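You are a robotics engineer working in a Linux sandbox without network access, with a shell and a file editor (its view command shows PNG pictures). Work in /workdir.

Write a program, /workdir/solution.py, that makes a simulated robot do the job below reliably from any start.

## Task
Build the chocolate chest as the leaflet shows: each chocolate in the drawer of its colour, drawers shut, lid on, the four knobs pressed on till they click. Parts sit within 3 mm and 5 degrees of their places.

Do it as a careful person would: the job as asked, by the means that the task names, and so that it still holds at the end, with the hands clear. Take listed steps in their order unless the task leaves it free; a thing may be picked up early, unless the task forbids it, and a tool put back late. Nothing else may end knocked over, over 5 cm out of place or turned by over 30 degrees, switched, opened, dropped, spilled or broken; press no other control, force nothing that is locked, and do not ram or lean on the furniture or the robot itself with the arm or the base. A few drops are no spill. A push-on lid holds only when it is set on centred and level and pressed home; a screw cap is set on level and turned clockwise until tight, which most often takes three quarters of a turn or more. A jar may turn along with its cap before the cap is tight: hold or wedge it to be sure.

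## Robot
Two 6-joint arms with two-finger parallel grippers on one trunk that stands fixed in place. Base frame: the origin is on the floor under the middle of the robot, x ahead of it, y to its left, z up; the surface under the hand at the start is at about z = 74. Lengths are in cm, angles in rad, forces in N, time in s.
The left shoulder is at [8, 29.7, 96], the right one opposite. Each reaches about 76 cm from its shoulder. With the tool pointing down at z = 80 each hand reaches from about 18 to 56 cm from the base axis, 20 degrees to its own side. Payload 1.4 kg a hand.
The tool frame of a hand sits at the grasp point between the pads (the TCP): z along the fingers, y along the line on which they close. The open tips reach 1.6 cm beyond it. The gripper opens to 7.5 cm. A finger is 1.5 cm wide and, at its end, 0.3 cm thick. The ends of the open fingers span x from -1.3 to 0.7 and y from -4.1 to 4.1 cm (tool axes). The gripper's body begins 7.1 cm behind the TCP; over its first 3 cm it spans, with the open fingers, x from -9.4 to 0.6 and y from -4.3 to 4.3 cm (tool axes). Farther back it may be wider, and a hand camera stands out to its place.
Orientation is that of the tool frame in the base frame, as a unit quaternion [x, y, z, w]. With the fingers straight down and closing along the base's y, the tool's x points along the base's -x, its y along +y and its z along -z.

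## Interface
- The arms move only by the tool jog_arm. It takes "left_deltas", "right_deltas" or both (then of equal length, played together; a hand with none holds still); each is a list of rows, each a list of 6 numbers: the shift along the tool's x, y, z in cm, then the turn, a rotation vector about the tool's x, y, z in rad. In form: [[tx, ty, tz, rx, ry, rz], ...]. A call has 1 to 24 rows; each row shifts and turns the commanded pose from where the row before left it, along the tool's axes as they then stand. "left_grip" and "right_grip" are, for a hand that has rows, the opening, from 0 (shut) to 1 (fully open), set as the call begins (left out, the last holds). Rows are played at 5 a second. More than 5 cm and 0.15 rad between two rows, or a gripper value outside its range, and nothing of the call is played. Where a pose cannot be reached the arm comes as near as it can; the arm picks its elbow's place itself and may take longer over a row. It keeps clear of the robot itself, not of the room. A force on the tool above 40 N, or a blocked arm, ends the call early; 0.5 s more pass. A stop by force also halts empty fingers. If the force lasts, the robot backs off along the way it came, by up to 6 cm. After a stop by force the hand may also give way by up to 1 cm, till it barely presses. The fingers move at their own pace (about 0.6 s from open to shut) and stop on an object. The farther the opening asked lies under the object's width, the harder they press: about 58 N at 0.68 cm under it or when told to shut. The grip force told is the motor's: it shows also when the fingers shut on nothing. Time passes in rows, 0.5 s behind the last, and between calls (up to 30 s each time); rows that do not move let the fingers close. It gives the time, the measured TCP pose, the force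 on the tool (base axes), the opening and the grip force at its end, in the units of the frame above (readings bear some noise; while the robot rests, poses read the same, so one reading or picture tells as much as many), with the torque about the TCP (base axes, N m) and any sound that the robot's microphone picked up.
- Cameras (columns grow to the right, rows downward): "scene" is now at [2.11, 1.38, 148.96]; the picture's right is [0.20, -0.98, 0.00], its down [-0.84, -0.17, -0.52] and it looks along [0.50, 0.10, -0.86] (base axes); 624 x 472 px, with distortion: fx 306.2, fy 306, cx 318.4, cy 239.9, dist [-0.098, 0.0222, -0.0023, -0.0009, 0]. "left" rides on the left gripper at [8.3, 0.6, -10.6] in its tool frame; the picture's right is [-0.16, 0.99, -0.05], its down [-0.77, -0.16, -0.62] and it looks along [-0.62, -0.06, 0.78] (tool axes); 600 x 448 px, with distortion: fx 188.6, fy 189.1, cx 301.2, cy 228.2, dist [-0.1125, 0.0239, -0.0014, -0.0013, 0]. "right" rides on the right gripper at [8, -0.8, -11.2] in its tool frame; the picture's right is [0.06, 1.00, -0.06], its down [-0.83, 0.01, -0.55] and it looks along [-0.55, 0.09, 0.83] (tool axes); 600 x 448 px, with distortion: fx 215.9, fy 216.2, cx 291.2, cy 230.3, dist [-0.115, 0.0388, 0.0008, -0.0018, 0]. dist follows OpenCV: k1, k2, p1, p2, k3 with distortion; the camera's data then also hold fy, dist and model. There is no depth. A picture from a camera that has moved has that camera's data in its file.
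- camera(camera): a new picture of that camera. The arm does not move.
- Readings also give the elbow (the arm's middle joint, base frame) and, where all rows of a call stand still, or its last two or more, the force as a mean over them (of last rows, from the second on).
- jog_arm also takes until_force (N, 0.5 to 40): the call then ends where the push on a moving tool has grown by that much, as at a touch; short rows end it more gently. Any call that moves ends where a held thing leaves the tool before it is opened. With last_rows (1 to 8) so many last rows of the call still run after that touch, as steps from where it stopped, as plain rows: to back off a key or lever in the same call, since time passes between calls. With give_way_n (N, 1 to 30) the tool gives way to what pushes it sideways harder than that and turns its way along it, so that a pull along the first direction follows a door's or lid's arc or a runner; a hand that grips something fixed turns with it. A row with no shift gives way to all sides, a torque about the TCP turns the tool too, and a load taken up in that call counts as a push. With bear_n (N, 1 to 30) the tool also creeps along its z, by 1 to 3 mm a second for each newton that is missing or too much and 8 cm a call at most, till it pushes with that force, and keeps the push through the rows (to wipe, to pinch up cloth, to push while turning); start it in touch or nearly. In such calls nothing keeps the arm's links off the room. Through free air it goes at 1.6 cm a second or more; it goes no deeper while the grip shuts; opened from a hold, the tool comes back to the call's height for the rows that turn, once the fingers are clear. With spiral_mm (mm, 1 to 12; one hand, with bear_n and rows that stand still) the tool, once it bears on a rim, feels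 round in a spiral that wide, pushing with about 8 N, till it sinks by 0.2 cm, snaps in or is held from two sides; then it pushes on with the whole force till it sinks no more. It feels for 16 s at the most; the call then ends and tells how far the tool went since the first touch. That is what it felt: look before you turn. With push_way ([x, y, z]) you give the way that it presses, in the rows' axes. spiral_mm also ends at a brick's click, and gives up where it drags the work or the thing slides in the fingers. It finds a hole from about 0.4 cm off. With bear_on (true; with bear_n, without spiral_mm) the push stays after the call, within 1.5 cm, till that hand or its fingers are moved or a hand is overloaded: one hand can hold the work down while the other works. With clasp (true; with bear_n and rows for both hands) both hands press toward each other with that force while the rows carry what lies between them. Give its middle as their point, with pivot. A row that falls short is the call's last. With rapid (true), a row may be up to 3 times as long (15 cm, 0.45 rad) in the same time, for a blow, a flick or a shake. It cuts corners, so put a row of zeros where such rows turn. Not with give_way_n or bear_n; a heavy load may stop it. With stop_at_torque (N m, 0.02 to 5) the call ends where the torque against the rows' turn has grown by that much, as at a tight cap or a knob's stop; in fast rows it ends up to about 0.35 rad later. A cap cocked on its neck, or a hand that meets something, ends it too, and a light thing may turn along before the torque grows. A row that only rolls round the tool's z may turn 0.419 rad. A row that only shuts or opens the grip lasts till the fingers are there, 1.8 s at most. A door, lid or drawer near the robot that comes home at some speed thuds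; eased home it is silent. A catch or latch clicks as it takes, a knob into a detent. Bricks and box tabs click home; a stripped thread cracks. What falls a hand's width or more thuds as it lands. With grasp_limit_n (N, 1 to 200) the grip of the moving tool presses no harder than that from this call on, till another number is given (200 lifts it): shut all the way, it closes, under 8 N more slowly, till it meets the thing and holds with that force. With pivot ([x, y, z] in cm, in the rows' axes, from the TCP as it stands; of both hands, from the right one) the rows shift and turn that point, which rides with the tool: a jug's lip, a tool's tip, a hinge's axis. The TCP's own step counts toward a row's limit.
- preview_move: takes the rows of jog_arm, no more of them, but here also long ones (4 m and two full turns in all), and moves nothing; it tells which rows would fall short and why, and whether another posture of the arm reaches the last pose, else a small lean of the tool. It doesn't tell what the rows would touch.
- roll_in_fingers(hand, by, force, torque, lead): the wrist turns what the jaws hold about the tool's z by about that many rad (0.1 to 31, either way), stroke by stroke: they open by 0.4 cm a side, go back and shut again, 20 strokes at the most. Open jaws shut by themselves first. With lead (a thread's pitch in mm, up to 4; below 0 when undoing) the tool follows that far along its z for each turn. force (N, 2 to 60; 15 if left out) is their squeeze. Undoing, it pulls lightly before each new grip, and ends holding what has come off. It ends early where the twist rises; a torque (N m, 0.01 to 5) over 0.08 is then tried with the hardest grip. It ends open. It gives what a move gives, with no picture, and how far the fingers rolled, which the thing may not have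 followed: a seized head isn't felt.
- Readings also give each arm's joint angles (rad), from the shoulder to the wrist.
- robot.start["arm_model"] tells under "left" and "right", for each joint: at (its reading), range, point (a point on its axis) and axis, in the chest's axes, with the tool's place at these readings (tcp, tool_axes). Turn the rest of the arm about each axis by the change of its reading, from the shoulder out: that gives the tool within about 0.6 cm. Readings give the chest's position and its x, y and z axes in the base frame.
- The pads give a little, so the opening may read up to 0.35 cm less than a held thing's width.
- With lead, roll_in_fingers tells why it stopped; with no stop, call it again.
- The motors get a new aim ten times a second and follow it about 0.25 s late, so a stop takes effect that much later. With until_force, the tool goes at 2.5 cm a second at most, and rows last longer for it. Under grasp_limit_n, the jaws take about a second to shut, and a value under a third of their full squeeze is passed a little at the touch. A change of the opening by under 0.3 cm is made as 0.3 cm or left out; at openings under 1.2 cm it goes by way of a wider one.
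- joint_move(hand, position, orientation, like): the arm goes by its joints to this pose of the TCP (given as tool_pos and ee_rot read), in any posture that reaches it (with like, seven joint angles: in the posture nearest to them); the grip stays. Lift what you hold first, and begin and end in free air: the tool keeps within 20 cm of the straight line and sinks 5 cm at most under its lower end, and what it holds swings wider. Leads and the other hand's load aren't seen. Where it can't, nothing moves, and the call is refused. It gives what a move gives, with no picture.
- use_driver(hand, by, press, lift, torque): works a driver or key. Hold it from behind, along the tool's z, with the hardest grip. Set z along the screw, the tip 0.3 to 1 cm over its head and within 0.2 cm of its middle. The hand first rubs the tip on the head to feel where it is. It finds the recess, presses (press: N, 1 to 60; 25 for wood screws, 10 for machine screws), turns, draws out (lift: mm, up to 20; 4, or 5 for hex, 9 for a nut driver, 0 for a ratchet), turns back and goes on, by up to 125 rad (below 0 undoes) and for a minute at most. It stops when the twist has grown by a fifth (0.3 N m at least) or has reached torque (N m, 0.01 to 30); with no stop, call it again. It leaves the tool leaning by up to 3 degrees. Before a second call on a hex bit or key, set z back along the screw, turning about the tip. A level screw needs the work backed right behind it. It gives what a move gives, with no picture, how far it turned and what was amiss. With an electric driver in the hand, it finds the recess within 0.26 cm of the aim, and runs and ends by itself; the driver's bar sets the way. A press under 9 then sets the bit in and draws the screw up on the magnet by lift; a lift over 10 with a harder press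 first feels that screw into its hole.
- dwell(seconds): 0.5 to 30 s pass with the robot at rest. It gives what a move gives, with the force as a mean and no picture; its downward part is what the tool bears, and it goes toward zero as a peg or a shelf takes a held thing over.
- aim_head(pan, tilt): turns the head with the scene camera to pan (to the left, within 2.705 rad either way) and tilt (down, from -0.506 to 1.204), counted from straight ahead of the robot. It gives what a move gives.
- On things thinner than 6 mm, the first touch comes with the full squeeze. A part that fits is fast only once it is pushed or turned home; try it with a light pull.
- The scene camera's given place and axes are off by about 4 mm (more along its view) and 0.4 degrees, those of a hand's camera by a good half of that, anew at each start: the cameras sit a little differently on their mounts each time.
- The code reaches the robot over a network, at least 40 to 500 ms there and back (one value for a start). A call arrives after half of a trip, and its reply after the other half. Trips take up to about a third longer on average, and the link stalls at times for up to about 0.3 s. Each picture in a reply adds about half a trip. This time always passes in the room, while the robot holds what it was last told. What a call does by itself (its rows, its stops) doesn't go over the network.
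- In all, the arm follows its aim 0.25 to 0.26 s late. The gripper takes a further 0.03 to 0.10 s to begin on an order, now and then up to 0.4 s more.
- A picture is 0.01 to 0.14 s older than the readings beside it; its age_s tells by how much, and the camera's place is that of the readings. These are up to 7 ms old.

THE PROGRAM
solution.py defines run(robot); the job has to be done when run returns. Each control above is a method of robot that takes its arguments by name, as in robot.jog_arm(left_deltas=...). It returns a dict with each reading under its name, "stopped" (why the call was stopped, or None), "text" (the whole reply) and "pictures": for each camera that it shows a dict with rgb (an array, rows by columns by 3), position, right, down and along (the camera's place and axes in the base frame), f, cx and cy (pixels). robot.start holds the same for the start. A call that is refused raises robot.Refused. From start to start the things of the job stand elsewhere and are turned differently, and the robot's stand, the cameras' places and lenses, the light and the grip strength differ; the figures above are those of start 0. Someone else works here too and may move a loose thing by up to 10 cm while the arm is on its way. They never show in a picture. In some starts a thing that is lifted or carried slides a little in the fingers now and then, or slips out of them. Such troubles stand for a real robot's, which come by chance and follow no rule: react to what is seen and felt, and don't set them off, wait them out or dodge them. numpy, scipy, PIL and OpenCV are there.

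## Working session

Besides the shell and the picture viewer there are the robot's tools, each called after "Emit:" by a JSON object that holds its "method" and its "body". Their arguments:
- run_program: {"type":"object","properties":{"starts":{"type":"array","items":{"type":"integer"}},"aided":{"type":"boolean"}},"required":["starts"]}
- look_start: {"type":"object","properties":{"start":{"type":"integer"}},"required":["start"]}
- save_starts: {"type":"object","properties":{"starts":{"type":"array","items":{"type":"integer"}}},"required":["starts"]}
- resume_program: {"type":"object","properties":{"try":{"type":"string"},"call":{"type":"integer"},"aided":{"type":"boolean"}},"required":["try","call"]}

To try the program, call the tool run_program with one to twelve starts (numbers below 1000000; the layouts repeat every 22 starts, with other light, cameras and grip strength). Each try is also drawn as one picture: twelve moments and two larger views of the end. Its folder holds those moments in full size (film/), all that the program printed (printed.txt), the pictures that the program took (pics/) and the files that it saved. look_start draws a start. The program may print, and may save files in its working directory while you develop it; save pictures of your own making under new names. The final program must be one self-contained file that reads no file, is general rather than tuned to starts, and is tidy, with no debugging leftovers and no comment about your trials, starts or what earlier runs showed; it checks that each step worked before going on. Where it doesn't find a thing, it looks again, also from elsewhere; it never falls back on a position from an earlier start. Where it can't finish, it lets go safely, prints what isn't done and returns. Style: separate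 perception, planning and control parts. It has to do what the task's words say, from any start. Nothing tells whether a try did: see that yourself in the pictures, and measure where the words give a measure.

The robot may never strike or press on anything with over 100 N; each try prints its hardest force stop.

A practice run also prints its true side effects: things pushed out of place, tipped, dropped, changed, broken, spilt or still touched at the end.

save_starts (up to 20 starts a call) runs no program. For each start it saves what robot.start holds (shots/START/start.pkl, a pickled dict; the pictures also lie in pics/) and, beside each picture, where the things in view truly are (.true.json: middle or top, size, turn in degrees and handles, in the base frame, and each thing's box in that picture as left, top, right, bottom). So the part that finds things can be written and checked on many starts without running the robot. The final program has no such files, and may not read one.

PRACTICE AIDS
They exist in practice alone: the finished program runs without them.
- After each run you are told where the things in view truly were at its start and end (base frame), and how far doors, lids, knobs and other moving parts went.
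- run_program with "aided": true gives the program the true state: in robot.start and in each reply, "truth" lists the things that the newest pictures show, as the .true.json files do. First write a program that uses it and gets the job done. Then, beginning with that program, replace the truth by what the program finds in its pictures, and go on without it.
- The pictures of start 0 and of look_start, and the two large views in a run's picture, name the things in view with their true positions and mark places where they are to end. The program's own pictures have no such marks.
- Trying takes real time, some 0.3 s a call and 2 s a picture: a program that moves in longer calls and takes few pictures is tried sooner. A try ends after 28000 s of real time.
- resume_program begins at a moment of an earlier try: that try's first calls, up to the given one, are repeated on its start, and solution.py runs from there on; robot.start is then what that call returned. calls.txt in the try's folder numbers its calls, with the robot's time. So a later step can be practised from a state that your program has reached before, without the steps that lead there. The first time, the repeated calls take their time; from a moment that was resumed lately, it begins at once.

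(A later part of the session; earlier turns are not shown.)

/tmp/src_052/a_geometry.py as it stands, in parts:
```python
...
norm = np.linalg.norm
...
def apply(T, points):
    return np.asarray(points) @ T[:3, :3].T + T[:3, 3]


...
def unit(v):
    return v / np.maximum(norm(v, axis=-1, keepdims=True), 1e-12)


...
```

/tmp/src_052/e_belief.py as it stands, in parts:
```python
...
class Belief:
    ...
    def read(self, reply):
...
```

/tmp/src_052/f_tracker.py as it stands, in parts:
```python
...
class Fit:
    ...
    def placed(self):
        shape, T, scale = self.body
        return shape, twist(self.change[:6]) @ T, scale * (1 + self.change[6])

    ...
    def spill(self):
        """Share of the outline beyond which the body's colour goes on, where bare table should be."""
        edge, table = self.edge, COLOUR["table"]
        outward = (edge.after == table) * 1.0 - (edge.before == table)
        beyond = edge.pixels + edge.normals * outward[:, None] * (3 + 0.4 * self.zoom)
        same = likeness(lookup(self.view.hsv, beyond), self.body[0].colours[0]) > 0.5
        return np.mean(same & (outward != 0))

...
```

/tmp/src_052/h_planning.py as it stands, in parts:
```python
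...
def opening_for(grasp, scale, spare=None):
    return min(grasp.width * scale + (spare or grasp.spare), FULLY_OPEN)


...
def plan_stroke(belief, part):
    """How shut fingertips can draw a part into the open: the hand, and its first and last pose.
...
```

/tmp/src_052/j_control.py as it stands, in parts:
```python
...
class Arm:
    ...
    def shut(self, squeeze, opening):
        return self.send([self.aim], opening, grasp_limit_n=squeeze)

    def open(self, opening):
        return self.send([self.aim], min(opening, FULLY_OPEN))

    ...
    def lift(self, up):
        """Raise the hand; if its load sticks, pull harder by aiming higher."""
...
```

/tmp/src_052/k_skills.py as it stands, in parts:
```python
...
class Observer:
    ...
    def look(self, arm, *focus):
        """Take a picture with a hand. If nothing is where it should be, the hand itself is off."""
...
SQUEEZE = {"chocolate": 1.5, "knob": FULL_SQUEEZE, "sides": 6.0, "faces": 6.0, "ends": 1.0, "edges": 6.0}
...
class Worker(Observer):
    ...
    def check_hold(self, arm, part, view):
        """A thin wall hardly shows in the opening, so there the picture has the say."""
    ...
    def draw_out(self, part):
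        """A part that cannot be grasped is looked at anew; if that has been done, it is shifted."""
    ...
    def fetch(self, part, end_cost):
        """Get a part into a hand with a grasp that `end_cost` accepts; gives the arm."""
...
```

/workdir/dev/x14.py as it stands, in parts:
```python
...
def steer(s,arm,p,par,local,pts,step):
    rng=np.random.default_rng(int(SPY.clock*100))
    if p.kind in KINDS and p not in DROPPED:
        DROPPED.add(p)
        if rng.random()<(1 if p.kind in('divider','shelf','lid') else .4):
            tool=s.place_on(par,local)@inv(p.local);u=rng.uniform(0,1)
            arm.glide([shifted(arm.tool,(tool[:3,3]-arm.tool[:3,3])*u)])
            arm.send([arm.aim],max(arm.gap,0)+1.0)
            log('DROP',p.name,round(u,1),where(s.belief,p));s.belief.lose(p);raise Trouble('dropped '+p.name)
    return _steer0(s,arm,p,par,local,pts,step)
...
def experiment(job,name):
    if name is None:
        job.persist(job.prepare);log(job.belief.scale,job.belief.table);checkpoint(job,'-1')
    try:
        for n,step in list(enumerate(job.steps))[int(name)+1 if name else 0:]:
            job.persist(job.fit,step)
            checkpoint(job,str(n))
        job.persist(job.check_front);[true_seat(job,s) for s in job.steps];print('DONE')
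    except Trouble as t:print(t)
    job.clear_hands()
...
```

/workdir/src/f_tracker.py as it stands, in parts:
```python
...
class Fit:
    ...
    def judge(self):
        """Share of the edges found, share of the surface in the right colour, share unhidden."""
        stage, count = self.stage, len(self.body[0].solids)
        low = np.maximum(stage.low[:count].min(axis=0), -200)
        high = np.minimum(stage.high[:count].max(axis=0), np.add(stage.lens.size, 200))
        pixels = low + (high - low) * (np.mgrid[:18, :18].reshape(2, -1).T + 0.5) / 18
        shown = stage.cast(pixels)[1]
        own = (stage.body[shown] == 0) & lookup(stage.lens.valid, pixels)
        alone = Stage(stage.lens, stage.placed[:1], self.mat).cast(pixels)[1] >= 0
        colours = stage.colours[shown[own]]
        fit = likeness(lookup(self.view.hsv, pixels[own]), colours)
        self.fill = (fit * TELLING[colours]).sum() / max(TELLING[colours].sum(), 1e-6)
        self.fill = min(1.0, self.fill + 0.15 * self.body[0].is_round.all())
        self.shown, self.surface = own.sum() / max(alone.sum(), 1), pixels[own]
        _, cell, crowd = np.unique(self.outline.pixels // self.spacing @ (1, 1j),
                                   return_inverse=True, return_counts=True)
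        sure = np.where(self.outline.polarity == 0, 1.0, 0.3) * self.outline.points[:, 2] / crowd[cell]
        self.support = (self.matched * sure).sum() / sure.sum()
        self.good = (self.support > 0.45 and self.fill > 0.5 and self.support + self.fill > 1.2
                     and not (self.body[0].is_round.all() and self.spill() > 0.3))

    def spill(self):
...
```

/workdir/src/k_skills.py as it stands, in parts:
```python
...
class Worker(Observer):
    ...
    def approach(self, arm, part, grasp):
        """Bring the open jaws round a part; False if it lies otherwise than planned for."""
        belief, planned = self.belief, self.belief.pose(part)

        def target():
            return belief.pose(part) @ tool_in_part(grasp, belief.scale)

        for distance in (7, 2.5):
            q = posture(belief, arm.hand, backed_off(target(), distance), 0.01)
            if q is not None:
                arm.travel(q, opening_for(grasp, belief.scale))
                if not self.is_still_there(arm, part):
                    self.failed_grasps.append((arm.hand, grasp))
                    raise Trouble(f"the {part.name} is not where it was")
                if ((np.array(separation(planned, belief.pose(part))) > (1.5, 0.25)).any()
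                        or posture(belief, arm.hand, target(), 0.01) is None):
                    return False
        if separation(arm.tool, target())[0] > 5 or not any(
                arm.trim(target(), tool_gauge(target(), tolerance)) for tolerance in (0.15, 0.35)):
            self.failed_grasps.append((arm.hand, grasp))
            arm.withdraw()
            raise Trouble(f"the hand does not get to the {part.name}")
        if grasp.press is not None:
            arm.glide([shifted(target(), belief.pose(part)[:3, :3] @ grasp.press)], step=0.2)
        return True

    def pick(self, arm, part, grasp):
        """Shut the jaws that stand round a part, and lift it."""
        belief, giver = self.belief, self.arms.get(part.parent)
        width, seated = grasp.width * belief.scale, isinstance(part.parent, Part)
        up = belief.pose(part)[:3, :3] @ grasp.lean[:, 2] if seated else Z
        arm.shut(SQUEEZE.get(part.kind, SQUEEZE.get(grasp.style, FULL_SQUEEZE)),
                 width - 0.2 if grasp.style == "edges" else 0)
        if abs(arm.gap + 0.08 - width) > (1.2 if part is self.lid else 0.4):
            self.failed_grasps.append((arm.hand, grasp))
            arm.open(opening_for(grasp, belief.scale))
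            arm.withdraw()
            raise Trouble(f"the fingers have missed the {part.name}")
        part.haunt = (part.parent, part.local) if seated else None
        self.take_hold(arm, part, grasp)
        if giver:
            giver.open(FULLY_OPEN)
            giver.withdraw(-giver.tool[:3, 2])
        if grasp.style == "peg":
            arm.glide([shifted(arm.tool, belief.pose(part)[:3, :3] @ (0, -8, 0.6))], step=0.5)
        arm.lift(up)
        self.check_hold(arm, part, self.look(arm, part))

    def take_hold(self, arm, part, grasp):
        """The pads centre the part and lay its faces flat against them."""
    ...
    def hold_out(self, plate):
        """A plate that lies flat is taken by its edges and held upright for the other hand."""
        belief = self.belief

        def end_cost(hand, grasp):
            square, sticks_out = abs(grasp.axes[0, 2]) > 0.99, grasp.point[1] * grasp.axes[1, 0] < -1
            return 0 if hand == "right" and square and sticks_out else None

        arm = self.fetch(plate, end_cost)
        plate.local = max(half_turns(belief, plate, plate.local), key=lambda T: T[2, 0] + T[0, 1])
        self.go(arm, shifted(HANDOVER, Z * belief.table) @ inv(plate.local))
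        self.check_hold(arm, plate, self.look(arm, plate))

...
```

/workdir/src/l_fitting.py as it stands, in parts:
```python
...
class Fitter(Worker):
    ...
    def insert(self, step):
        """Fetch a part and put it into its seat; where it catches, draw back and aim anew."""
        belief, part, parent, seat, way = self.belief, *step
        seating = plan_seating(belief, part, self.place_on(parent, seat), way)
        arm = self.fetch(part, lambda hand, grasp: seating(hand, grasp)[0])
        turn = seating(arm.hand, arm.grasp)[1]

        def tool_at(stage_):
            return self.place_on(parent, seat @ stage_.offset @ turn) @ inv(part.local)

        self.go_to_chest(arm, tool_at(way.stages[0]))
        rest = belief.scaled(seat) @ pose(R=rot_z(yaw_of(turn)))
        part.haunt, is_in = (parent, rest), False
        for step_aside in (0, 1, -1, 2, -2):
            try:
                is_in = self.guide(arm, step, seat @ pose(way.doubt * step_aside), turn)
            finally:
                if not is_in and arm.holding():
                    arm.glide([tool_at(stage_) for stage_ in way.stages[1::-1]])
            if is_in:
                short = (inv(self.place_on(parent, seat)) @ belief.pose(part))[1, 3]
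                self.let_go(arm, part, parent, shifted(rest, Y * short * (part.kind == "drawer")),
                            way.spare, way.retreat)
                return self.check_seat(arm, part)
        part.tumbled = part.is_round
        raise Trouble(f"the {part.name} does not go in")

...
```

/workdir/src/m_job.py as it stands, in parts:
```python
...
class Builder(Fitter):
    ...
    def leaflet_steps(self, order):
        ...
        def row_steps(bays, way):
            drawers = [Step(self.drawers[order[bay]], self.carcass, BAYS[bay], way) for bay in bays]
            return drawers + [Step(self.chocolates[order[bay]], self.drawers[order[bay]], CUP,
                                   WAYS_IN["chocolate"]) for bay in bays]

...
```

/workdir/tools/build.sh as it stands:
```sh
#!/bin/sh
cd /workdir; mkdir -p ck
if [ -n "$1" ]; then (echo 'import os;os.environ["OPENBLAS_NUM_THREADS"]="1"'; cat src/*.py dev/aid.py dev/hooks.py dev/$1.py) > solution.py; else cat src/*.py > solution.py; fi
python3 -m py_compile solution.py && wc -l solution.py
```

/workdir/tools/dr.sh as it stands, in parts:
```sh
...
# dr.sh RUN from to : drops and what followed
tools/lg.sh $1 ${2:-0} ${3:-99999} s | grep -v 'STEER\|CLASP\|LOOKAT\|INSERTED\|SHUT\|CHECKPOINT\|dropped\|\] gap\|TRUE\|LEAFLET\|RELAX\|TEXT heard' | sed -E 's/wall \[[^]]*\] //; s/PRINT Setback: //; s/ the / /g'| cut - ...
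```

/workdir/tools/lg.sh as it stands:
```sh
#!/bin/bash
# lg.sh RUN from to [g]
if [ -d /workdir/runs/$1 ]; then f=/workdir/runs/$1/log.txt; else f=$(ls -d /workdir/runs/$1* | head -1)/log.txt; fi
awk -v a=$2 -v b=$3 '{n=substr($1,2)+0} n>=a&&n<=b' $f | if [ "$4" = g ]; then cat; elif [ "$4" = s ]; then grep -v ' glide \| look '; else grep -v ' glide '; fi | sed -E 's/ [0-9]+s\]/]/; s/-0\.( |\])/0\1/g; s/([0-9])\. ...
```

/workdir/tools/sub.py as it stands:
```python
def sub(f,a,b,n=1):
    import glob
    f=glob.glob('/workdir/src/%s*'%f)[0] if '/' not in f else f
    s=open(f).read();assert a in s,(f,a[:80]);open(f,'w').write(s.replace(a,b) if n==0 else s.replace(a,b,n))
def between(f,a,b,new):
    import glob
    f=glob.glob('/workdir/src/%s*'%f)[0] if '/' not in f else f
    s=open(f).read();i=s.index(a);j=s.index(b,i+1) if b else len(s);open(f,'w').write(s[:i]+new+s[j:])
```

```bash
cd /workdir; for s in 56 57 58 59; do echo "== $s"; grep -E "\] (DROP|PRINT|STOP|EXC)" runs/055_start$s/log.txt | grep -v "dropped" | sed -E 's/ [0-9]+s\]/]/; s/PRINT Setback: //; s/the //g; s/chocolate/choc/; s/(DROP [a-z ]+ [0-9.]+).*/\1/' | cut -c1-60 | tr '\n' ';'; echo; done
```

```text
== 56
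[112] DROP divider 0.4;[291] DROP green drawer 0.7;[317] green drawer has not stayed in its seat.;[551] DROP green choc 0.3;[605] DROP shelf 0.6;[682] DROP blue drawer 0.9;[805] DROP blue choc 0.3;[856] DROP red choc 0.3;[887] DROP lid 0.3;[980] DROP knob 0.5;[1261] STOP stopped in row 5 (left hand): held thing left to;[1262] knob has slipped out.;[1368] PRINT DONE;
== 57
[110] DROP divider 0.2;[135] there is no way to grasp divider.;[159] divider is sliding out of hand.;[165] there is no way to grasp divider.;[185] STOP stopped in row 1 (right hand): held thing left to;[383] DROP green choc 0.2;[449] DROP shelf 0.9;[571] DROP purple drawer 0.9;[664] DROP red choc 0.6;[749] DROP lid 0.5;[900] DROP knob 0.5;[1020] DROP knob 0.8;[1052] chest has been moved.;[1062] knob does not get to its place.;[1071] knob does not get to its place.;[1132] carcass is not to be seen.;[1178] carcass is not to be seen.;[1178] PRINT too many setbacks in one step;
== 58
[93] STOP stopped in row 6 (right hand): held thing left too;[94] purple choc has slipped out.;[181] DROP divider 0.4;[297] DROP purple drawer 0.5;[399] purple drawer does not go in.;[501] DROP green drawer 0.3;[677] DROP shelf 0.3;[822] DROP red drawer 0.8;[986] DROP red choc 0.2;[1011] DROP lid 0.3;[1079] DROP knob 0.7;[1372] PRINT DONE;
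== 59
[92] DROP divider 0.7;[119] divider has not stayed in its seat.;[145] STOP stopped in row 4 (right hand): held thing left to;[146] divider has slipped out.;[174] STOP stopped in row 1 (right hand): held thing left to;[176] STOP stopped in row 4 (right hand): held thing left to;[177] divider has slipped out.;[205] STOP stopped in row 4 (right hand): held thing left to;[206] divider has slipped out.;[238] STOP stopped in row 13 (right hand): held thing left t;[239] divider has slipped out.;[239] PRINT too many setbacks in one step;
```

```bash
cd /workdir; tools/lg.sh 055_start59 95 241 s | cut -c1-150 | head -40
```

```text
[97] SURVEY missing ['divider'] wall [-0.26 -0.97 0 69.57] off []
[97] LOOKAT [44 5 77]
[114] LOOKAT [44 5 77]
[119] PRINT Setback: the divider has not stayed in its seat.
[123] SURVEY missing ['divider'] wall [-0.26 -0.97 0 69.57] off []
[124] SURVEY missing ['divider'] wall [-0.26 -0.97 0 69.57] off []
[124] LOOKAT [41 5 75]
[127] FIND divider True 1.71 [41.9 6.4 0.8] -120 up [-1 0 0] -100:2.07 0s true (0.4, 55.0, 100)
[127] LOOKAT [41 5 75]
[130] FIND divider True 1.47 [41.9 6.3 0.8] -121 up [-1 0 0] askew:2.18 -100:1.88 10s true (0.4, 55.0, 100)
[133] PICK divider right edges [-0.95 -2 1.72] 70 0 at [41.9 6.3 0.8] -121 up [-1 0 0]
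[139] FIND divider True 1.67 [41.9 6.3 0.8] -120 up [-1 0 0] -100:2.13 0s true (0.4, 55.0, 100)
[141] FIND divider True 1.54 [41.9 6.3 0.8] -121 up [-1 0 0] -100:1.96 0s true (0.4, 55.0, 100)
[144] gap 3.21 of 3.25 6.1
[145] STOP stopped in row 4 (right hand): the held thing left the tool; the commanded pose is now the measured one
[146] PRINT Setback: the divider has slipped out.
[152] SURVEY missing ['divider'] wall [-0.26 -0.97 0 69.57] off []
[153] SURVEY missing ['divider'] wall [-0.26 -0.97 0 69.57] off []
[153] LOOKAT [42 5 75]
[156] FIND divider True 1.79 [40.7 3.6 0.8] 60 up [-1 0 0] -100:2.15 1s true (0.7, 57.0, 103)
[156] LOOKAT [42 5 75]
[159] FIND divider True 1.47 [40.8 3.5 0.8] 60 up [-1 0 0] askew:2.26 -100:1.87 11s true (0.7, 57.0, 103)
[162] PICK divider right edges [-0.95 2 1.72] -110 0 at [40.8 3.5 0.8] 60 up [-1 0 0]
[168] FIND divider True 1.68 [40.7 3.5 0.8] 60 up [-1 0 0] -100:2.16 0s true (0.7, 57.0, 103)
[170] FIND divider True 1.61 [40.7 3.5 0.8] 60 up [-1 0 0] -100:2.03 0s true (0.7, 57.0, 103)
[174] STOP stopped in row 1 (right hand): the held thing left the tool; the commanded pose is now the measured one
[175] gap 3.15 of 3.25 4.4
[176] STOP stopped in row 4 (right hand): the held thing left the tool; the commanded pose is now the measured one
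[177] PRINT Setback: the divider has slipped out.
[183] SURVEY missing ['divider'] wall [-0.26 -0.97 0 69.57] off []
[184] SURVEY missing ['divider'] wall [-0.26 -0.97 0 69.57] off []
[184] LOOKAT [42 5 75]
[187] FIND divider True 1.74 [42.2 6.4 0.8] -112 up [-1 0 0] -100:2.08 1s true (0.6, 57.0, 101)
[187] LOOKAT [42 5 75]
[190] FIND divider True 1.57 [42.3 6.3 0.8] -112 up [-1 0 0] -100:1.99 0s true (0.6, 57.0, 101)
[193] PICK divider right edges [-0.95 -2 1.72] 70 0 at [42.3 6.3 0.8] -112 up [-1 0 0]
[199] FIND divider True 1.76 [42.3 6.3 0.8] -112 up [-1 0 0] -100:2.17 0s true (0.6, 57.0, 101)
[201] FIND divider True 1.63 [42.3 6.3 0.8] -112 up [-1 0 0] -100:2.04 0s true (0.6, 57.0, 101)
[204] gap 3.19 of 3.25 8.9
[205] STOP stopped in row 4 (right hand): the held thing left the tool; the commanded pose is now the measured one
```

```bash
cd /workdir; tools/lg.sh 055_start59 206 241 | cut -c1-150 | grep -v "SURVEY\|LOOKAT"; tools/lg.sh 055_start59 92 119 | cut -c1-150 | grep -v "SURVEY\|LOOKAT"; python3 tools/ov.py 055_start59 2 220 4 101 114 141 233
```

```text
[206] PRINT Setback: the divider has slipped out.
[216] look l [0.1 0.7 0.5 0 -0.1 0.1] 3
[216] FIND divider True 1.84 [41.2 3.4 0.8] 67 up [-1 0 0] -100:2.2 1s true (0.7, 58.0, 102)
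[219] look l [1.4 0.1 -0.9 0.1 -0.1 0] 7 | divider 1 0.72 1.00 0.91 [0 -0.5 -0.5 0.6 0 0]
[219] FIND divider True 1.57 [41.2 3.4 0.8] 67 up [-1 0 0] -100:2.03 0s true (0.7, 58.0, 102)
[222] PICK divider right edges [-0.95 2 1.72] -110 0 at [41.2 3.4 0.8] 67 up [-1 0 0]
[228] look r [-1.1 0.5 0 0.2 -0.2 -0.1] 7 | divider 1 0.89 1.00 0.91 [0 0.2 0.1 -0.1 0 0]
[228] FIND divider True 1.74 [41.2 3.4 0.8] 67 up [-1 0 0] -100:2.27 1s true (0.7, 58.0, 102)
[230] look r [-0.5 -0.1 0.1 0 -0.1 0] 7 | divider 1 0.82 1.00 0.89 [0 0 0.1 0.1 0 0]
[230] FIND divider True 1.69 [41.2 3.4 0.8] 67 up [-1 0 0] -100:2.2 1s true (0.7, 58.0, 102)
[233] gap 3.19 of 3.25 8.4
[235] look r [-0.2 0 -0.2 0 -0.1 0] 7 | divider 1 0.66 1.00 0.99 [-0.3 -0.9 0.1 0.3 -0.4 0.2]
[235] SETDOWN divider [31 -13] -60 [-1 0 0]
[238] STOP stopped in row 13 (right hand): the held thing left the tool; the commanded pose is now the measured one
[239] PRINT Setback: the divider has slipped out.
[239] PRINT too many setbacks in one step
[92] DROP divider 0.7 [42.2 6.7 4.7] 57 up [0 0.1 1]
[92] PRINT Setback: dropped divider.
[100] look l [0.2 -0.3 -0.2 0 0 0.1] 8 | divider 1 0.57 0.88 0.95 [0.6 0 0.1 0 1.1 0.4] | carcass 1 0.92 0.88 0.95 [0 0 0 0 0 0]
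[114] look l [0.7 0 -0.1 -0.1 0.1 0.1] 5 | divider 0 0.39 0.85 0.92 [0 0 0 0 0 0] | carcass 1 0.72 0.82 0.86 [0 0 0 0 0 0]
[119] look l [0.7 0 -0.4 0.1 0 0] 7 | divider 0 0.50 0.38 0.92 [0 0 0 0 0 0] | carcass 1 0.91 0.85 0.96 [0 0 0 0 0 0]
[119] PRINT Setback: the divider has not stayed in its seat.Traceback (most recent call last):
  File "/workdir/tools/ov.py", line 8, in <module>
    d=pickle.load(open(run+'/ov/%03d.pkl'%c,'rb'));cam,gain,told,mat,gap,items=d[:6]
                  ~~~~^^^^^^^^^^^^^^^^^^^^^^^^^^^
FileNotFoundError: [Errno 2] No such file or directory: '/workdir/runs/055_start59/ov/101.pkl'
```

```bash
cd /workdir; tools/lg.sh 055_start57 1018 1075 | cut -c1-170 | grep -v "LOOKAT"
```

```text
[1018] look r [0.1 0.2 0.1 0 -0.1 0.1] 2 | carcass 1 0.94 0.94 0.99 [0 0 0 0 0 0]
[1020] DROP knob 0.8 [42 3.8 6.4] -135 up [0 1 0]
[1020] PRINT Setback: dropped knob.
[1028] SURVEY missing ['knob'] wall [0.14 -0.99 0 70.65] off []
[1032] look l [0.1 0.1 0.1 -0.1 -0.1 0.1] 3 | knob 1 0.67 0.77 1.00 [1.9 -17.4 15.5 -3.7 5 -1.8] | purple drawer 1 0.94 0.90 0.32 [0 0 0 -0.1 0 0] | carcass 1 0.83 0.84 0
[1032] PICK knob left round [0 0 1.65] -40 0 at [41.4 3.9 4.1] -131 up [0 1 0.1]
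[1035] look l [0 -0.1 -0.1 0 -0.1 0] 2 | knob 1 1.00 0.98 0.81 [-1.8 -13.4 -11.6 -9.8 0.9 5.7] | carcass 1 0.77 0.79 0.93 [0 0 0 0 0 0]
[1035] PICK knob left round [0 0 1.65] -40 0 at [42.4 3.3 2.7] -129 up [0.1 1 0.2]
[1037] look l [0 0 0.1 0 0 0] 2 | knob 1 1.00 0.92 1.00 [1.7 -2 -1.9 5.7 -0.2 -4.5] | carcass 1 0.81 0.84 0.86 [0 0 0 0 0 0]
[1040] look l [0.2 0 0 0 0 0] 2 | knob 1 1.00 0.92 1.00 [0.4 -0.7 -0.9 1 -0.3 -0.8] | carcass 1 0.77 0.78 0.70 [0 0 0 0 0 0]
[1042] gap 1.48 of 1.58 55.3
[1044] look l [0.1 -0.2 -0.2 0.1 0 0] 2 | knob 1 1.00 0.95 0.95 [-0.4 -1 0.3 1.4 -0.4 0]
[1049] look l [0 0 0 0 0 0] 1 | carcass 0 0.12 0.34 0.69 [0 0 0 0 0 0] | knob 1 0.95 0.98 0.94 [0.1 0.2 0 0.3 -0.2 0]
[1052] SURVEY missing ['carcass'] wall [0.14 -0.99 0 70.65] off []
[1052] PRINT Setback: the chest has been moved.
[1052] SETDOWN knob [32 16] 0 [0 0 1]
[1054] RELAX left [-7 52 36 12 162 2]
[1057] RELAX left [-8 73 34 -12 175 -4]
[1060] RELAX left [-13 79 33 -26 199 -9]
[1062] PRINT Setback: the knob does not get to its place.
[1062] SETDOWN knob [35 14] 4 [0 0 1]
[1063] RELAX left [-6 47 2 -68 158 29]
[1066] RELAX left [0 65 6 -90 167 13]
[1069] RELAX left [-1 70 10 -105 186 9]
[1071] PRINT Setback: the knob does not get to its place.
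[1071] SETDOWN knob [36 13] 6 [0 0 1]
[1072] TEXT heard: pop
[1072] RELAX left [1 31 13 -66 164 8]
[1075] RELAX left [15 44 12 -65 178 8]
```

```bash
cd /workdir; python3 tools/ov.py 055_start59 3 130 4 100 100r 114r 141; cp /tmp/ov.png /tmp/a.png; python3 tools/ov.py 046_start53 3 130 4 146 146r 161r 166r; python3 -c "
import cv2,numpy as np
cv2.imwrite('/tmp/ov.png',np.vstack([cv2.imread('/tmp/a.png'),cv2.imread('/tmp/ov.png')]))"; tools/lg.sh 055_start56 112 135 | grep "divider" | cut -c1-130;  tools/lg.sh 055_start58 181 205 | grep "divider" | cut -c1-130
```

```text
[112] DROP divider 0.4 [39.3 0.1 5.5] -129 up [0 -0.1 1]
[112] PRINT Setback: dropped divider.
[116] SURVEY missing ['divider'] wall [0.22 -0.98 0 56.86] off []
[120] look r [-0.4 0.3 -0.1 -0.1 0.1 0] 6 | divider 0 0.20 0.37 0.95 [0 0 0 0 0 0] | carcass 1 0.88 0.93 0.94 [0 0 0 0 0 0]
[124] SURVEY missing ['divider'] wall [0.22 -0.98 0 56.86] off []
[128] FIND divider False 9s true (4.0, -131.0, 26)
[134] FIND divider True 1.6 [39 0.3 3.3] 49 up [0 -0.9 0.4] askew:1.97 27s true (1.7, -131.0, 26)
[181] DROP divider 0.4 [37.7 -1.5 5.7] -134 up [0 -0.1 1]
[181] PRINT Setback: dropped divider.
[185] SURVEY missing ['divider', 'knob', 'knob'] wall [0.21 -0.98 0 61.19] off []
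[189] look r [0.4 0.5 -0.1 -0.1 0 0.1] 6 | divider 0 0.21 0.33 0.96 [0 0 0 0 0 0] | carcass 1 0.78 0.87 0.45 [0 0.1 0 0 0 0]
[193] SURVEY missing ['divider', 'knob', 'knob'] wall [0.21 -0.98 0 61.19] off []
[197] FIND divider True 1.96 [38.1 -1 0.9] 56 up [-1 0 0] -100:2.37 1s true (0.6, -99.0, 90)
[200] look l [-0.2 0.4 0.4 -0.1 0 0] 5 | divider 1 0.90 0.97 1.00 [0 0.3 0.1 0.2 0 0]
[200] FIND divider True 1.83 [38.1 -1 0.9] 56 up [-1 0 0] -100:2.28 0s true (0.6, -99.0, 90)
[203] PICK divider right edges [-0.95 2 1.72] -90 0 at [38.1 -1 0.9] 56 up [-1 0 0]
```

View /tmp/ov.png

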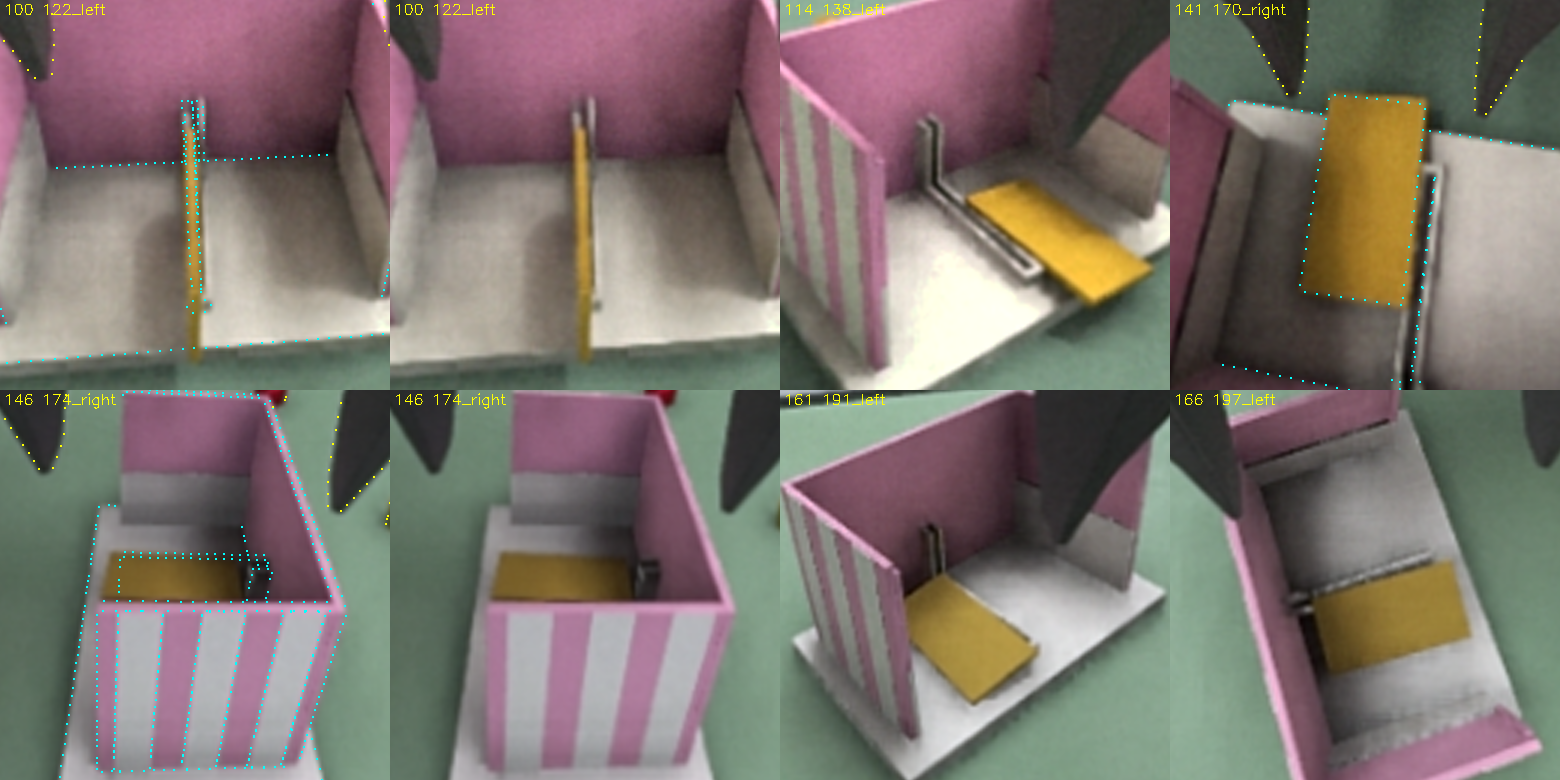

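```bash
cd /workdir; cat > /tmp/e.py <<'EOF'
exec(open('/workdir/tools/sub.py').read())
sub('l_','''        part.haunt, is_in = (parent, rest), False
''','''        part.haunt, is_in = None if part is self.divider else (parent, rest), False
''')
sub('f_','''and not (self.body[0].is_round.all() and self.spill() > 0.3))
''','''and not (self.body[0].is_round.all() and (self.spill() > 0.3 or self.is_twin())))

    def is_twin(self):
        """Whether the fit has settled on another known thing of the same look."""
        shape, T, scale = self.placed()
        sight = unit(apply(T, shape.middle * scale))
        return any(norm(np.cross(sight, apply(U, s.middle * k))) < 0.6 for s, U, k in self.others
                   if np.array_equal(s.colours, shape.colours))
''')
sub('k_','''        arm.shut(SQUEEZE.get(part.kind''','''        self.failed_grasps.append((arm.hand, grasp))
        arm.shut(SQUEEZE.get(part.kind''')
sub('k_','''            self.failed_grasps.append((arm.hand, grasp))
            arm.open(opening_for(grasp, belief.scale))
''','''            arm.open(opening_for(grasp, belief.scale))
''')
sub('k_','''        arm.lift(up)
        self.check_hold(arm, part, self.look(arm, part))
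''','''        arm.lift(up)
        self.check_hold(arm, part, self.look(arm, part))
        self.failed_grasps.pop()
''')
sub('k_','''        """Shut the jaws that stand round a part, and lift it."""''','''        """Shut the jaws that stand round a part, and lift it; till then the grasp counts as failed."""''')
sub('k_','''        arm = self.fetch(plate, end_cost)
''','''        if plate.local[2, 3] > 0.5 and plan_stroke(belief, plate):
            self.draw_out(plate)
        arm = self.fetch(plate, end_cost)
''')
EOF
python3 /tmp/e.py; sed -e "s/list(enumerate(job.steps))\[int(name)+1 if name else 0:\]/[(0,job.steps[0])]/; s/job.persist(job.check_front);\[true_seat(job,s) for s in job.steps\];//; s/u=rng.uniform(0,1)/u=rng.uniform(.3,1.05)/" dev/x14.py > dev/x15.py; tools/build.sh x15; tools/lg.sh 055_start57 110 200 s | grep -v "SURVEY\|LOOKAT" | cut -c1-130
```

```text
3292 solution.py
[110] DROP divider 0.2 [38.8 1 6.2] -131 up [0 -0.1 1]
[110] PRINT Setback: dropped divider.
[125] FIND divider True 1.73 [38.7 1 3] 48 up [0 -0.9 0.4] askew:2.05 9s true (1.4, -131.0, 18)
[128] FIND divider True 1.48 [38.8 1 3.1] 48 up [0 -0.9 0.4] askew:1.88 10s true (1.5, -131.0, 18)
[135] PRINT Setback: there is no way to grasp the divider.
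[142] FIND divider True 1.9 [38.8 1.3 0.8] 50 up [-1 0 0] -100:2.32 0s true (1.1, 138.0, 91)
[145] FIND divider True 1.77 [38.7 1.3 0.8] 50 up [-1 0 0] -100:2.33 0s true (1.1, 138.0, 91)
[148] PICK divider right edges [-0.95 2 1.72] -90 0 at [38.7 1.3 0.8] 50 up [-1 0 0]
[152] FIND divider True 1.51 [38.7 1.4 0.8] 50 up [-1 0 0] -100:2.2 0s true (1.1, 138.0, 91)
[154] FIND divider True 1.42 [38.7 1.4 0.8] 50 up [-1 0 0] -100:2.14 0s true (1.1, 138.0, 91)
[157] gap 3.19 of 3.21 9.7
[159] PRINT Setback: the divider is sliding out of the hand.
[165] PRINT Setback: there is no way to grasp the divider.
[165] SETDOWN divider [28 -14] 0 [-1 0 0]
[176] PICK divider right edges [-0.95 2 1.72] -90 0 at [28.4 -14.1 0.1] -151 up [-1 0 0]
[179] FIND divider True 1.96 [28.4 -14.1 0.1] -151 up [-1 0 0] -100:2.37 0s true (1.1, -83.0, 90)
[181] FIND divider True 1.96 [28.4 -14.1 0.1] -151 up [-1 0 0] -100:2.39 0s true (1.1, -83.0, 90)
[185] STOP stopped in row 1 (right hand): the held thing left the tool; the commanded pose is now the measured one
[186] gap 3.19 of 3.2 6.9
[193] PICK divider left faces [0 1.2 2.7] 20 0 at [37.6 15.8 21.4] 64 up [0 0 1]
```

Emit:
{"method": "run_program", "body": {"starts": [59,60,61,62,63,65], "aided": true}}

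```text
start 59: the program ran to its end; ended at 606 s after 321 calls; force stops 0; side effects: none; picture: runs/056_start59/film.png
truly, at the start (base frame, cm): chest carcass middle [44.9, 6.1, 78.5], turned 135.0 degrees; gold divider middle [66.3, 35.9, 76.4], turned -15.0 degrees; white shelf insert middle [39.0, 29.5, 76.0], turned -161.0 degrees; gold bow lid middle [36.7, -31.0, 75.7], turned 134.0 degrees; green paper drawer middle [48.7, 18.8, 75.7], turned 72.0 degrees; green foil chocolate middle [64.4, -2.6, 75.3], turned 23.0 degrees; purple paper drawer middle [59.3, 11.3, 75.7], turned -98.0 degrees; purple foil chocolate middle [46.7, -16.2, 75.3], turned -10.0 degrees; red paper drawer middle [52.4, 26.6, 75.7], turned 77.0 degrees; red foil chocolate middle [38.8, -22.9, 75.3], turned 109.0 degrees; blue paper drawer middle [60.8, 25.2, 75.7], turned -115.0 degrees; blue foil chocolate middle [43.6, -22.3, 75.3], turned -178.0 degrees; gold drawer knob middle [37.2, -4.6, 75.1], turned -76.0 degrees; gold drawer knob middle [44.6, -7.9, 75.1], turned 42.0 degrees; gold drawer knob middle [60.4, 1.3, 75.1], turned -138.0 degrees; gold drawer knob middle [56.7, -7.7, 75.1], turned 18.0 degrees
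truly, at the end (base frame, cm): chest carcass middle [42.0, 1.0, 78.5], turned -130.0 degrees; gold divider middle [42.2, 0.8, 76.6], turned 50.0 degrees; white shelf insert middle [39.0, 29.5, 76.0], turned -161.0 degrees; gold bow lid middle [36.7, -31.0, 75.7], turned 134.0 degrees; green paper drawer middle [48.7, 18.8, 75.7], turned 72.0 degrees; green foil chocolate middle [64.4, -2.6, 75.3], turned 23.0 degrees; purple paper drawer middle [59.3, 11.3, 75.7], turned -98.0 degrees; purple foil chocolate middle [46.7, -16.2, 75.3], turned -10.0 degrees; red paper drawer middle [52.4, 26.6, 75.7], turned 77.0 degrees; red foil chocolate middle [38.8, -22.9, 75.3], turned 109.0 degrees; blue paper drawer middle [60.8, 25.2, 75.7], turned -115.0 degrees; blue foil chocolate middle [43.6, -22.3, 75.3], turned -178.0 degrees; gold drawer knob middle [31.8, 17.9, 75.1], turned -44.0 degrees; gold drawer knob middle [44.6, -7.9, 75.1], turned 42.0 degrees; gold drawer knob middle [60.4, 1.3, 75.1], turned -138.0 degrees; gold drawer knob middle [56.7, -7.7, 75.1], turned 18.0 degrees
cpu 103 calls 321

start 60: the program ran to its end; ended at 620 s after 377 calls; force stops 0; side effects: none; picture: runs/056_start60/film.png
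truly, at the start (base frame, cm): chest carcass middle [59.5, -4.2, 78.9], turned 121.0 degrees; gold divider middle [57.9, 37.5, 76.8], turned -1.0 degrees; white shelf insert middle [30.0, -32.6, 76.3], turned -98.0 degrees; gold bow lid middle [37.5, 35.8, 76.0], turned -153.0 degrees; blue paper drawer middle [46.6, 24.0, 76.1], turned -77.0 degrees; blue foil chocolate middle [33.5, 8.9, 75.6], turned -146.0 degrees; green paper drawer middle [59.8, 18.4, 76.1], turned -85.0 degrees; green foil chocolate middle [51.4, -22.3, 75.6], turned -55.0 degrees; purple paper drawer middle [65.6, 9.8, 76.1], turned -99.0 degrees; purple foil chocolate middle [47.8, -10.1, 75.6], turned -148.0 degrees; red paper drawer middle [44.4, 9.7, 76.1], turned -95.0 degrees; red foil chocolate middle [40.6, 1.7, 75.6], turned 81.0 degrees; gold drawer knob middle [42.2, -30.8, 75.4], turned 98.0 degrees; gold drawer knob middle [52.5, -18.3, 75.4], turned -129.0 degrees; gold drawer knob middle [40.4, 15.4, 75.4], turned 177.0 degrees; gold drawer knob middle [63.0, -22.3, 75.4], turned -25.0 degrees
truly, at the end (base frame, cm): chest carcass middle [41.5, -2.3, 78.9], turned -132.0 degrees; gold divider middle [41.7, -2.4, 77.0], turned 48.0 degrees; white shelf insert middle [30.0, -32.6, 76.3], turned -98.0 degrees; gold bow lid middle [37.5, 35.8, 76.0], turned -153.0 degrees; blue paper drawer middle [46.6, 24.0, 76.1], turned -77.0 degrees; blue foil chocolate middle [29.6, -14.4, 75.6], turned -144.0 degrees; green paper drawer middle [59.8, 18.4, 76.1], turned -85.0 degrees; green foil chocolate middle [51.4, -22.3, 75.6], turned -55.0 degrees; purple paper drawer middle [65.6, 9.8, 76.1], turned -99.0 degrees; purple foil chocolate middle [47.8, -10.1, 75.6], turned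 -148.0 degrees; red paper drawer middle [31.8, 19.8, 76.1], turned 0.0 degrees; red foil chocolate middle [49.7, 11.7, 75.6], turned 79.0 degrees; gold drawer knob middle [42.2, -30.8, 75.4], turned 98.0 degrees; gold drawer knob middle [52.5, -18.3, 75.4], turned -129.0 degrees; gold drawer knob middle [40.4, 15.4, 75.4], turned 177.0 degrees; gold drawer knob middle [63.0, -22.3, 75.4], turned -25.0 degrees
cpu 61 calls 377

start 61: the program ran to its end; ended at 2641 s after 372 calls; force stops 0; side effects: none; picture: runs/056_start61/film.png
truly, at the start (base frame, cm): chest carcass middle [41.7, 21.4, 77.2], turned -100.0 degrees; gold divider middle [53.8, 59.6, 75.2], turned 5.0 degrees; white shelf insert middle [28.5, 60.0, 74.8], turned 145.0 degrees; gold bow lid middle [46.2, -4.3, 74.5], turned -53.0 degrees; green paper drawer middle [54.5, 40.3, 74.5], turned -107.0 degrees; green foil chocolate middle [42.4, 7.9, 74.1], turned 39.0 degrees; blue paper drawer middle [44.3, 41.9, 74.5], turned -122.0 degrees; blue foil chocolate middle [57.9, 12.0, 74.1], turned 99.0 degrees; purple paper drawer middle [52.0, 50.4, 74.5], turned -66.0 degrees; purple foil chocolate middle [53.0, 13.5, 74.1], turned -36.0 degrees; red paper drawer middle [42.2, 50.5, 74.5], turned -60.0 degrees; red foil chocolate middle [61.8, 15.9, 74.1], turned 51.0 degrees; gold drawer knob middle [58.7, 6.7, 73.9], turned 140.0 degrees; gold drawer knob middle [56.2, 33.2, 73.9], turned 172.0 degrees
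truly, at the end (base frame, cm): chest carcass middle [37.9, -3.7, 77.9], turned -135.0 degrees; gold divider middle [53.8, 59.6, 75.2], turned 5.0 degrees; white shelf insert middle [28.5, 60.0, 74.8], turned 145.0 degrees; gold bow lid middle [46.5, -4.6, 74.5], turned -53.0 degrees; green paper drawer middle [54.5, 40.3, 74.5], turned -107.0 degrees; green foil chocolate middle [42.4, 7.9, 74.1], turned 39.0 degrees; blue paper drawer middle [44.3, 41.9, 74.5], turned -122.0 degrees; blue foil chocolate middle [57.9, 12.0, 74.1], turned 99.0 degrees; purple paper drawer middle [52.0, 50.4, 74.5], turned -66.0 degrees; purple foil chocolate middle [53.0, 13.5, 74.1], turned -36.0 degrees; red paper drawer middle [42.2, 50.5, 74.5], turned -60.0 degrees; red foil chocolate middle [61.8, 15.9, 74.1], turned 51.0 degrees; gold drawer knob middle [58.7, 6.7, 73.9], turned 140.0 degrees
cpu 2369 calls 372

start 62: the program ran to its end; ended at 275 s after 150 calls; force stops 0; side effects: none; picture: runs/056_start62/film.png
truly, at the start (base frame, cm): chest carcass middle [56.4, 19.1, 79.3], turned -111.0 degrees; gold divider middle [49.4, 55.2, 77.0], turned 3.0 degrees; white shelf insert middle [31.8, 56.9, 76.6], turned 154.0 degrees; gold bow lid middle [52.2, -0.7, 76.2], turned -102.0 degrees; blue paper drawer middle [30.3, 43.1, 76.3], turned -82.0 degrees; blue foil chocolate middle [19.8, -0.6, 75.8], turned -30.0 degrees; green paper drawer middle [54.6, 44.2, 76.3], turned -118.0 degrees; green foil chocolate middle [41.8, 22.7, 75.8], turned -90.0 degrees; purple paper drawer middle [30.3, 31.1, 76.3], turned 60.0 degrees; purple foil chocolate middle [31.6, 9.5, 75.8], turned -27.0 degrees; red paper drawer middle [54.8, 32.8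, 76.3], turned 102.0 degrees; red foil chocolate middle [39.2, 2.1, 75.8], turned 26.0 degrees; gold drawer knob middle [40.7, 12.1, 75.5], turned 164.0 degrees; gold drawer knob middle [25.4, 8.3, 75.5], turned 146.0 degrees; gold drawer knob middle [43.5, -17.7, 75.5], turned 149.0 degrees; gold drawer knob middle [60.7, 1.7, 75.5], turned 66.0 degrees
truly, at the end (base frame, cm): chest carcass middle [56.4, 19.1, 79.3], turned -111.0 degrees; gold divider middle [49.4, 55.2, 77.0], turned 3.0 degrees; white shelf insert middle [31.8, 56.9, 76.6], turned 154.0 degrees; gold bow lid middle [53.6, -6.1, 76.2], turned -105.0 degrees; blue paper drawer middle [30.3, 43.1, 76.3], turned -82.0 degrees; blue foil chocolate middle [19.8, -0.6, 75.8], turned -30.0 degrees; green paper drawer middle [54.6, 44.2, 76.3], turned -118.0 degrees; green foil chocolate middle [41.8, 22.7, 75.8], turned -90.0 degrees; purple paper drawer middle [30.3, 31.1, 76.3], turned 60.0 degrees; purple foil chocolate middle [31.6, 9.5, 75.8], turned -27.0 degrees; red paper drawer middle [54.8, 32.8, 76.3], turned 102.0 degrees; red foil chocolate middle [39.2, 2.1, 75.8], turned 26.0 degrees; gold drawer knob middle [40.7, 12.1, 75.5], turned 164.0 degrees; gold drawer knob middle [25.4, 8.3, 75.5], turned 146.0 degrees; gold drawer knob middle [43.5, -17.7, 75.5], turned 149.0 degrees; gold drawer knob middle [60.7, 1.7, 75.5], turned 66.0 degrees
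cpu 20 calls 150

start 63: the program ran to its end; ended at 389 s after 213 calls; force stops 0; side effects: none; picture: runs/056_start63/film.png
truly, at the start (base frame, cm): chest carcass middle [50.0, 13.1, 79.3], turned -41.0 degrees; gold divider middle [55.4, 47.4, 77.1], turned 8.0 degrees; white shelf insert middle [36.2, 50.1, 76.6], turned 56.0 degrees; gold bow lid middle [49.6, -31.3, 76.3], turned -148.0 degrees; red paper drawer middle [48.9, 40.1, 76.4], turned 94.0 degrees; red foil chocolate middle [46.2, -5.2, 75.9], turned -160.0 degrees; green paper drawer middle [49.0, 31.4, 76.4], turned -58.0 degrees; green foil chocolate middle [52.8, 0.1, 75.9], turned -1.0 degrees; blue paper drawer middle [60.4, 35.7, 76.4], turned 114.0 degrees; blue foil chocolate middle [55.7, -6.5, 75.9], turned -86.0 degrees; purple paper drawer middle [68.5, 15.4, 76.4], turned -99.0 degrees; purple foil chocolate middle [66.8, -5.6, 75.9], turned 14.0 degrees; gold drawer knob middle [35.1, 8.4, 75.7], turned 148.0 degrees; gold drawer knob middle [38.9, 15.0, 75.7], turned -27.0 degrees; gold drawer knob middle [36.9, -4.1, 75.7], turned -82.0 degrees; gold drawer knob middle [69.1, 7.8, 75.7], turned 14.0 degrees
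truly, at the end (base frame, cm): chest carcass middle [39.9, -4.0, 79.3], turned -135.0 degrees; gold divider middle [37.3, -3.2, 76.2], turned 33.0 degrees; white shelf insert middle [36.2, 50.1, 76.6], turned 56.0 degrees; gold bow lid middle [49.6, -31.3, 76.3], turned -148.0 degrees; red paper drawer middle [48.9, 40.1, 76.4], turned 94.0 degrees; red foil chocolate middle [32.0, 21.9, 75.9], turned -128.0 degrees; green paper drawer middle [49.0, 31.4, 76.4], turned -58.0 degrees; green foil chocolate middle [52.8, 0.2, 75.9], turned -1.0 degrees; blue paper drawer middle [60.4, 35.7, 76.4], turned 114.0 degrees; blue foil chocolate middle [55.7, -6.5, 75.9], turned -86.0 degrees; purple paper drawer middle [68.5, 15.4, 76.4], turned -99.0 degrees; purple foil chocolate middle [66.8, -5.6, 75.9], turned 14.0 degrees; gold drawer knob middle [29.9, 14.1, 75.7], turned 146.0 degrees; gold drawer knob middle [38.9, 15.0, 75.7], turned -27.0 degrees; gold drawer knob middle [54.7, -3.8, 75.6], turned 163.0 degrees; gold drawer knob middle [69.1, 7.8, 75.7], turned 14.0 degrees
cpu 61 calls 213

start 65: the program ran to its end; ended at 387 s after 197 calls; force stops 0; side effects: none; picture: runs/056_start65/film.png
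truly, at the start (base frame, cm): chest carcass middle [48.7, 11.6, 78.2], turned -117.0 degrees; gold divider middle [56.2, 46.8, 76.2], turned -4.0 degrees; white shelf insert middle [39.6, -20.1, 75.8], turned 7.0 degrees; gold bow lid middle [33.3, 41.7, 75.5], turned -116.0 degrees; green paper drawer middle [46.1, 27.3, 75.5], turned -108.0 degrees; green foil chocolate middle [40.6, 11.3, 75.1], turned 118.0 degrees; blue paper drawer middle [43.8, 34.8, 75.5], turned -79.0 degrees; blue foil chocolate middle [54.4, -15.7, 75.1], turned 165.0 degrees; purple paper drawer middle [62.6, 17.3, 75.5], turned -56.0 degrees; purple foil chocolate middle [37.5, 14.8, 75.1], turned 1.0 degrees; red paper drawer middle [35.6, 28.5, 75.5], turned -121.0 degrees; red foil chocolate middle [48.0, -12.1, 75.1], turned 115.0 degrees; gold drawer knob middle [61.4, 10.4, 74.9], turned -105.0 degrees; gold drawer knob middle [60.1, -4.8, 74.9], turned 3.0 degrees; gold drawer knob middle [63.5, 5.3, 74.9], turned -6.0 degrees; gold drawer knob middle [51.5, -6.5, 74.9], turned 81.0 degrees
truly, at the end (base frame, cm): chest carcass middle [40.3, -3.9, 78.2], turned -135.0 degrees; gold divider middle [40.5, -4.1, 76.4], turned 45.0 degrees; white shelf insert middle [39.6, -20.1, 75.8], turned 7.0 degrees; gold bow lid middle [33.3, 41.7, 75.5], turned -116.0 degrees; green paper drawer middle [46.1, 27.3, 75.5], turned -108.0 degrees; green foil chocolate middle [40.6, 11.3, 75.1], turned 118.0 degrees; blue paper drawer middle [43.8, 34.8, 75.5], turned -79.0 degrees; blue foil chocolate middle [54.4, -15.7, 75.1], turned 165.0 degrees; purple paper drawer middle [62.6, 17.3, 75.5], turned -56.0 degrees; purple foil chocolate middle [37.5, 14.8, 75.1], turned 1.0 degrees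; red paper drawer middle [35.6, 28.5, 75.5], turned -121.0 degrees; red foil chocolate middle [48.0, -12.1, 75.1], turned 115.0 degrees; gold drawer knob middle [61.4, 10.4, 74.9], turned -105.0 degrees; gold drawer knob middle [60.1, -4.8, 74.9], turned 3.0 degrees; gold drawer knob middle [63.5, 5.3, 74.9], turned -6.0 degrees; gold drawer knob middle [51.5, -6.5, 74.9], turned 81.0 degrees
cpu 18 calls 197
```

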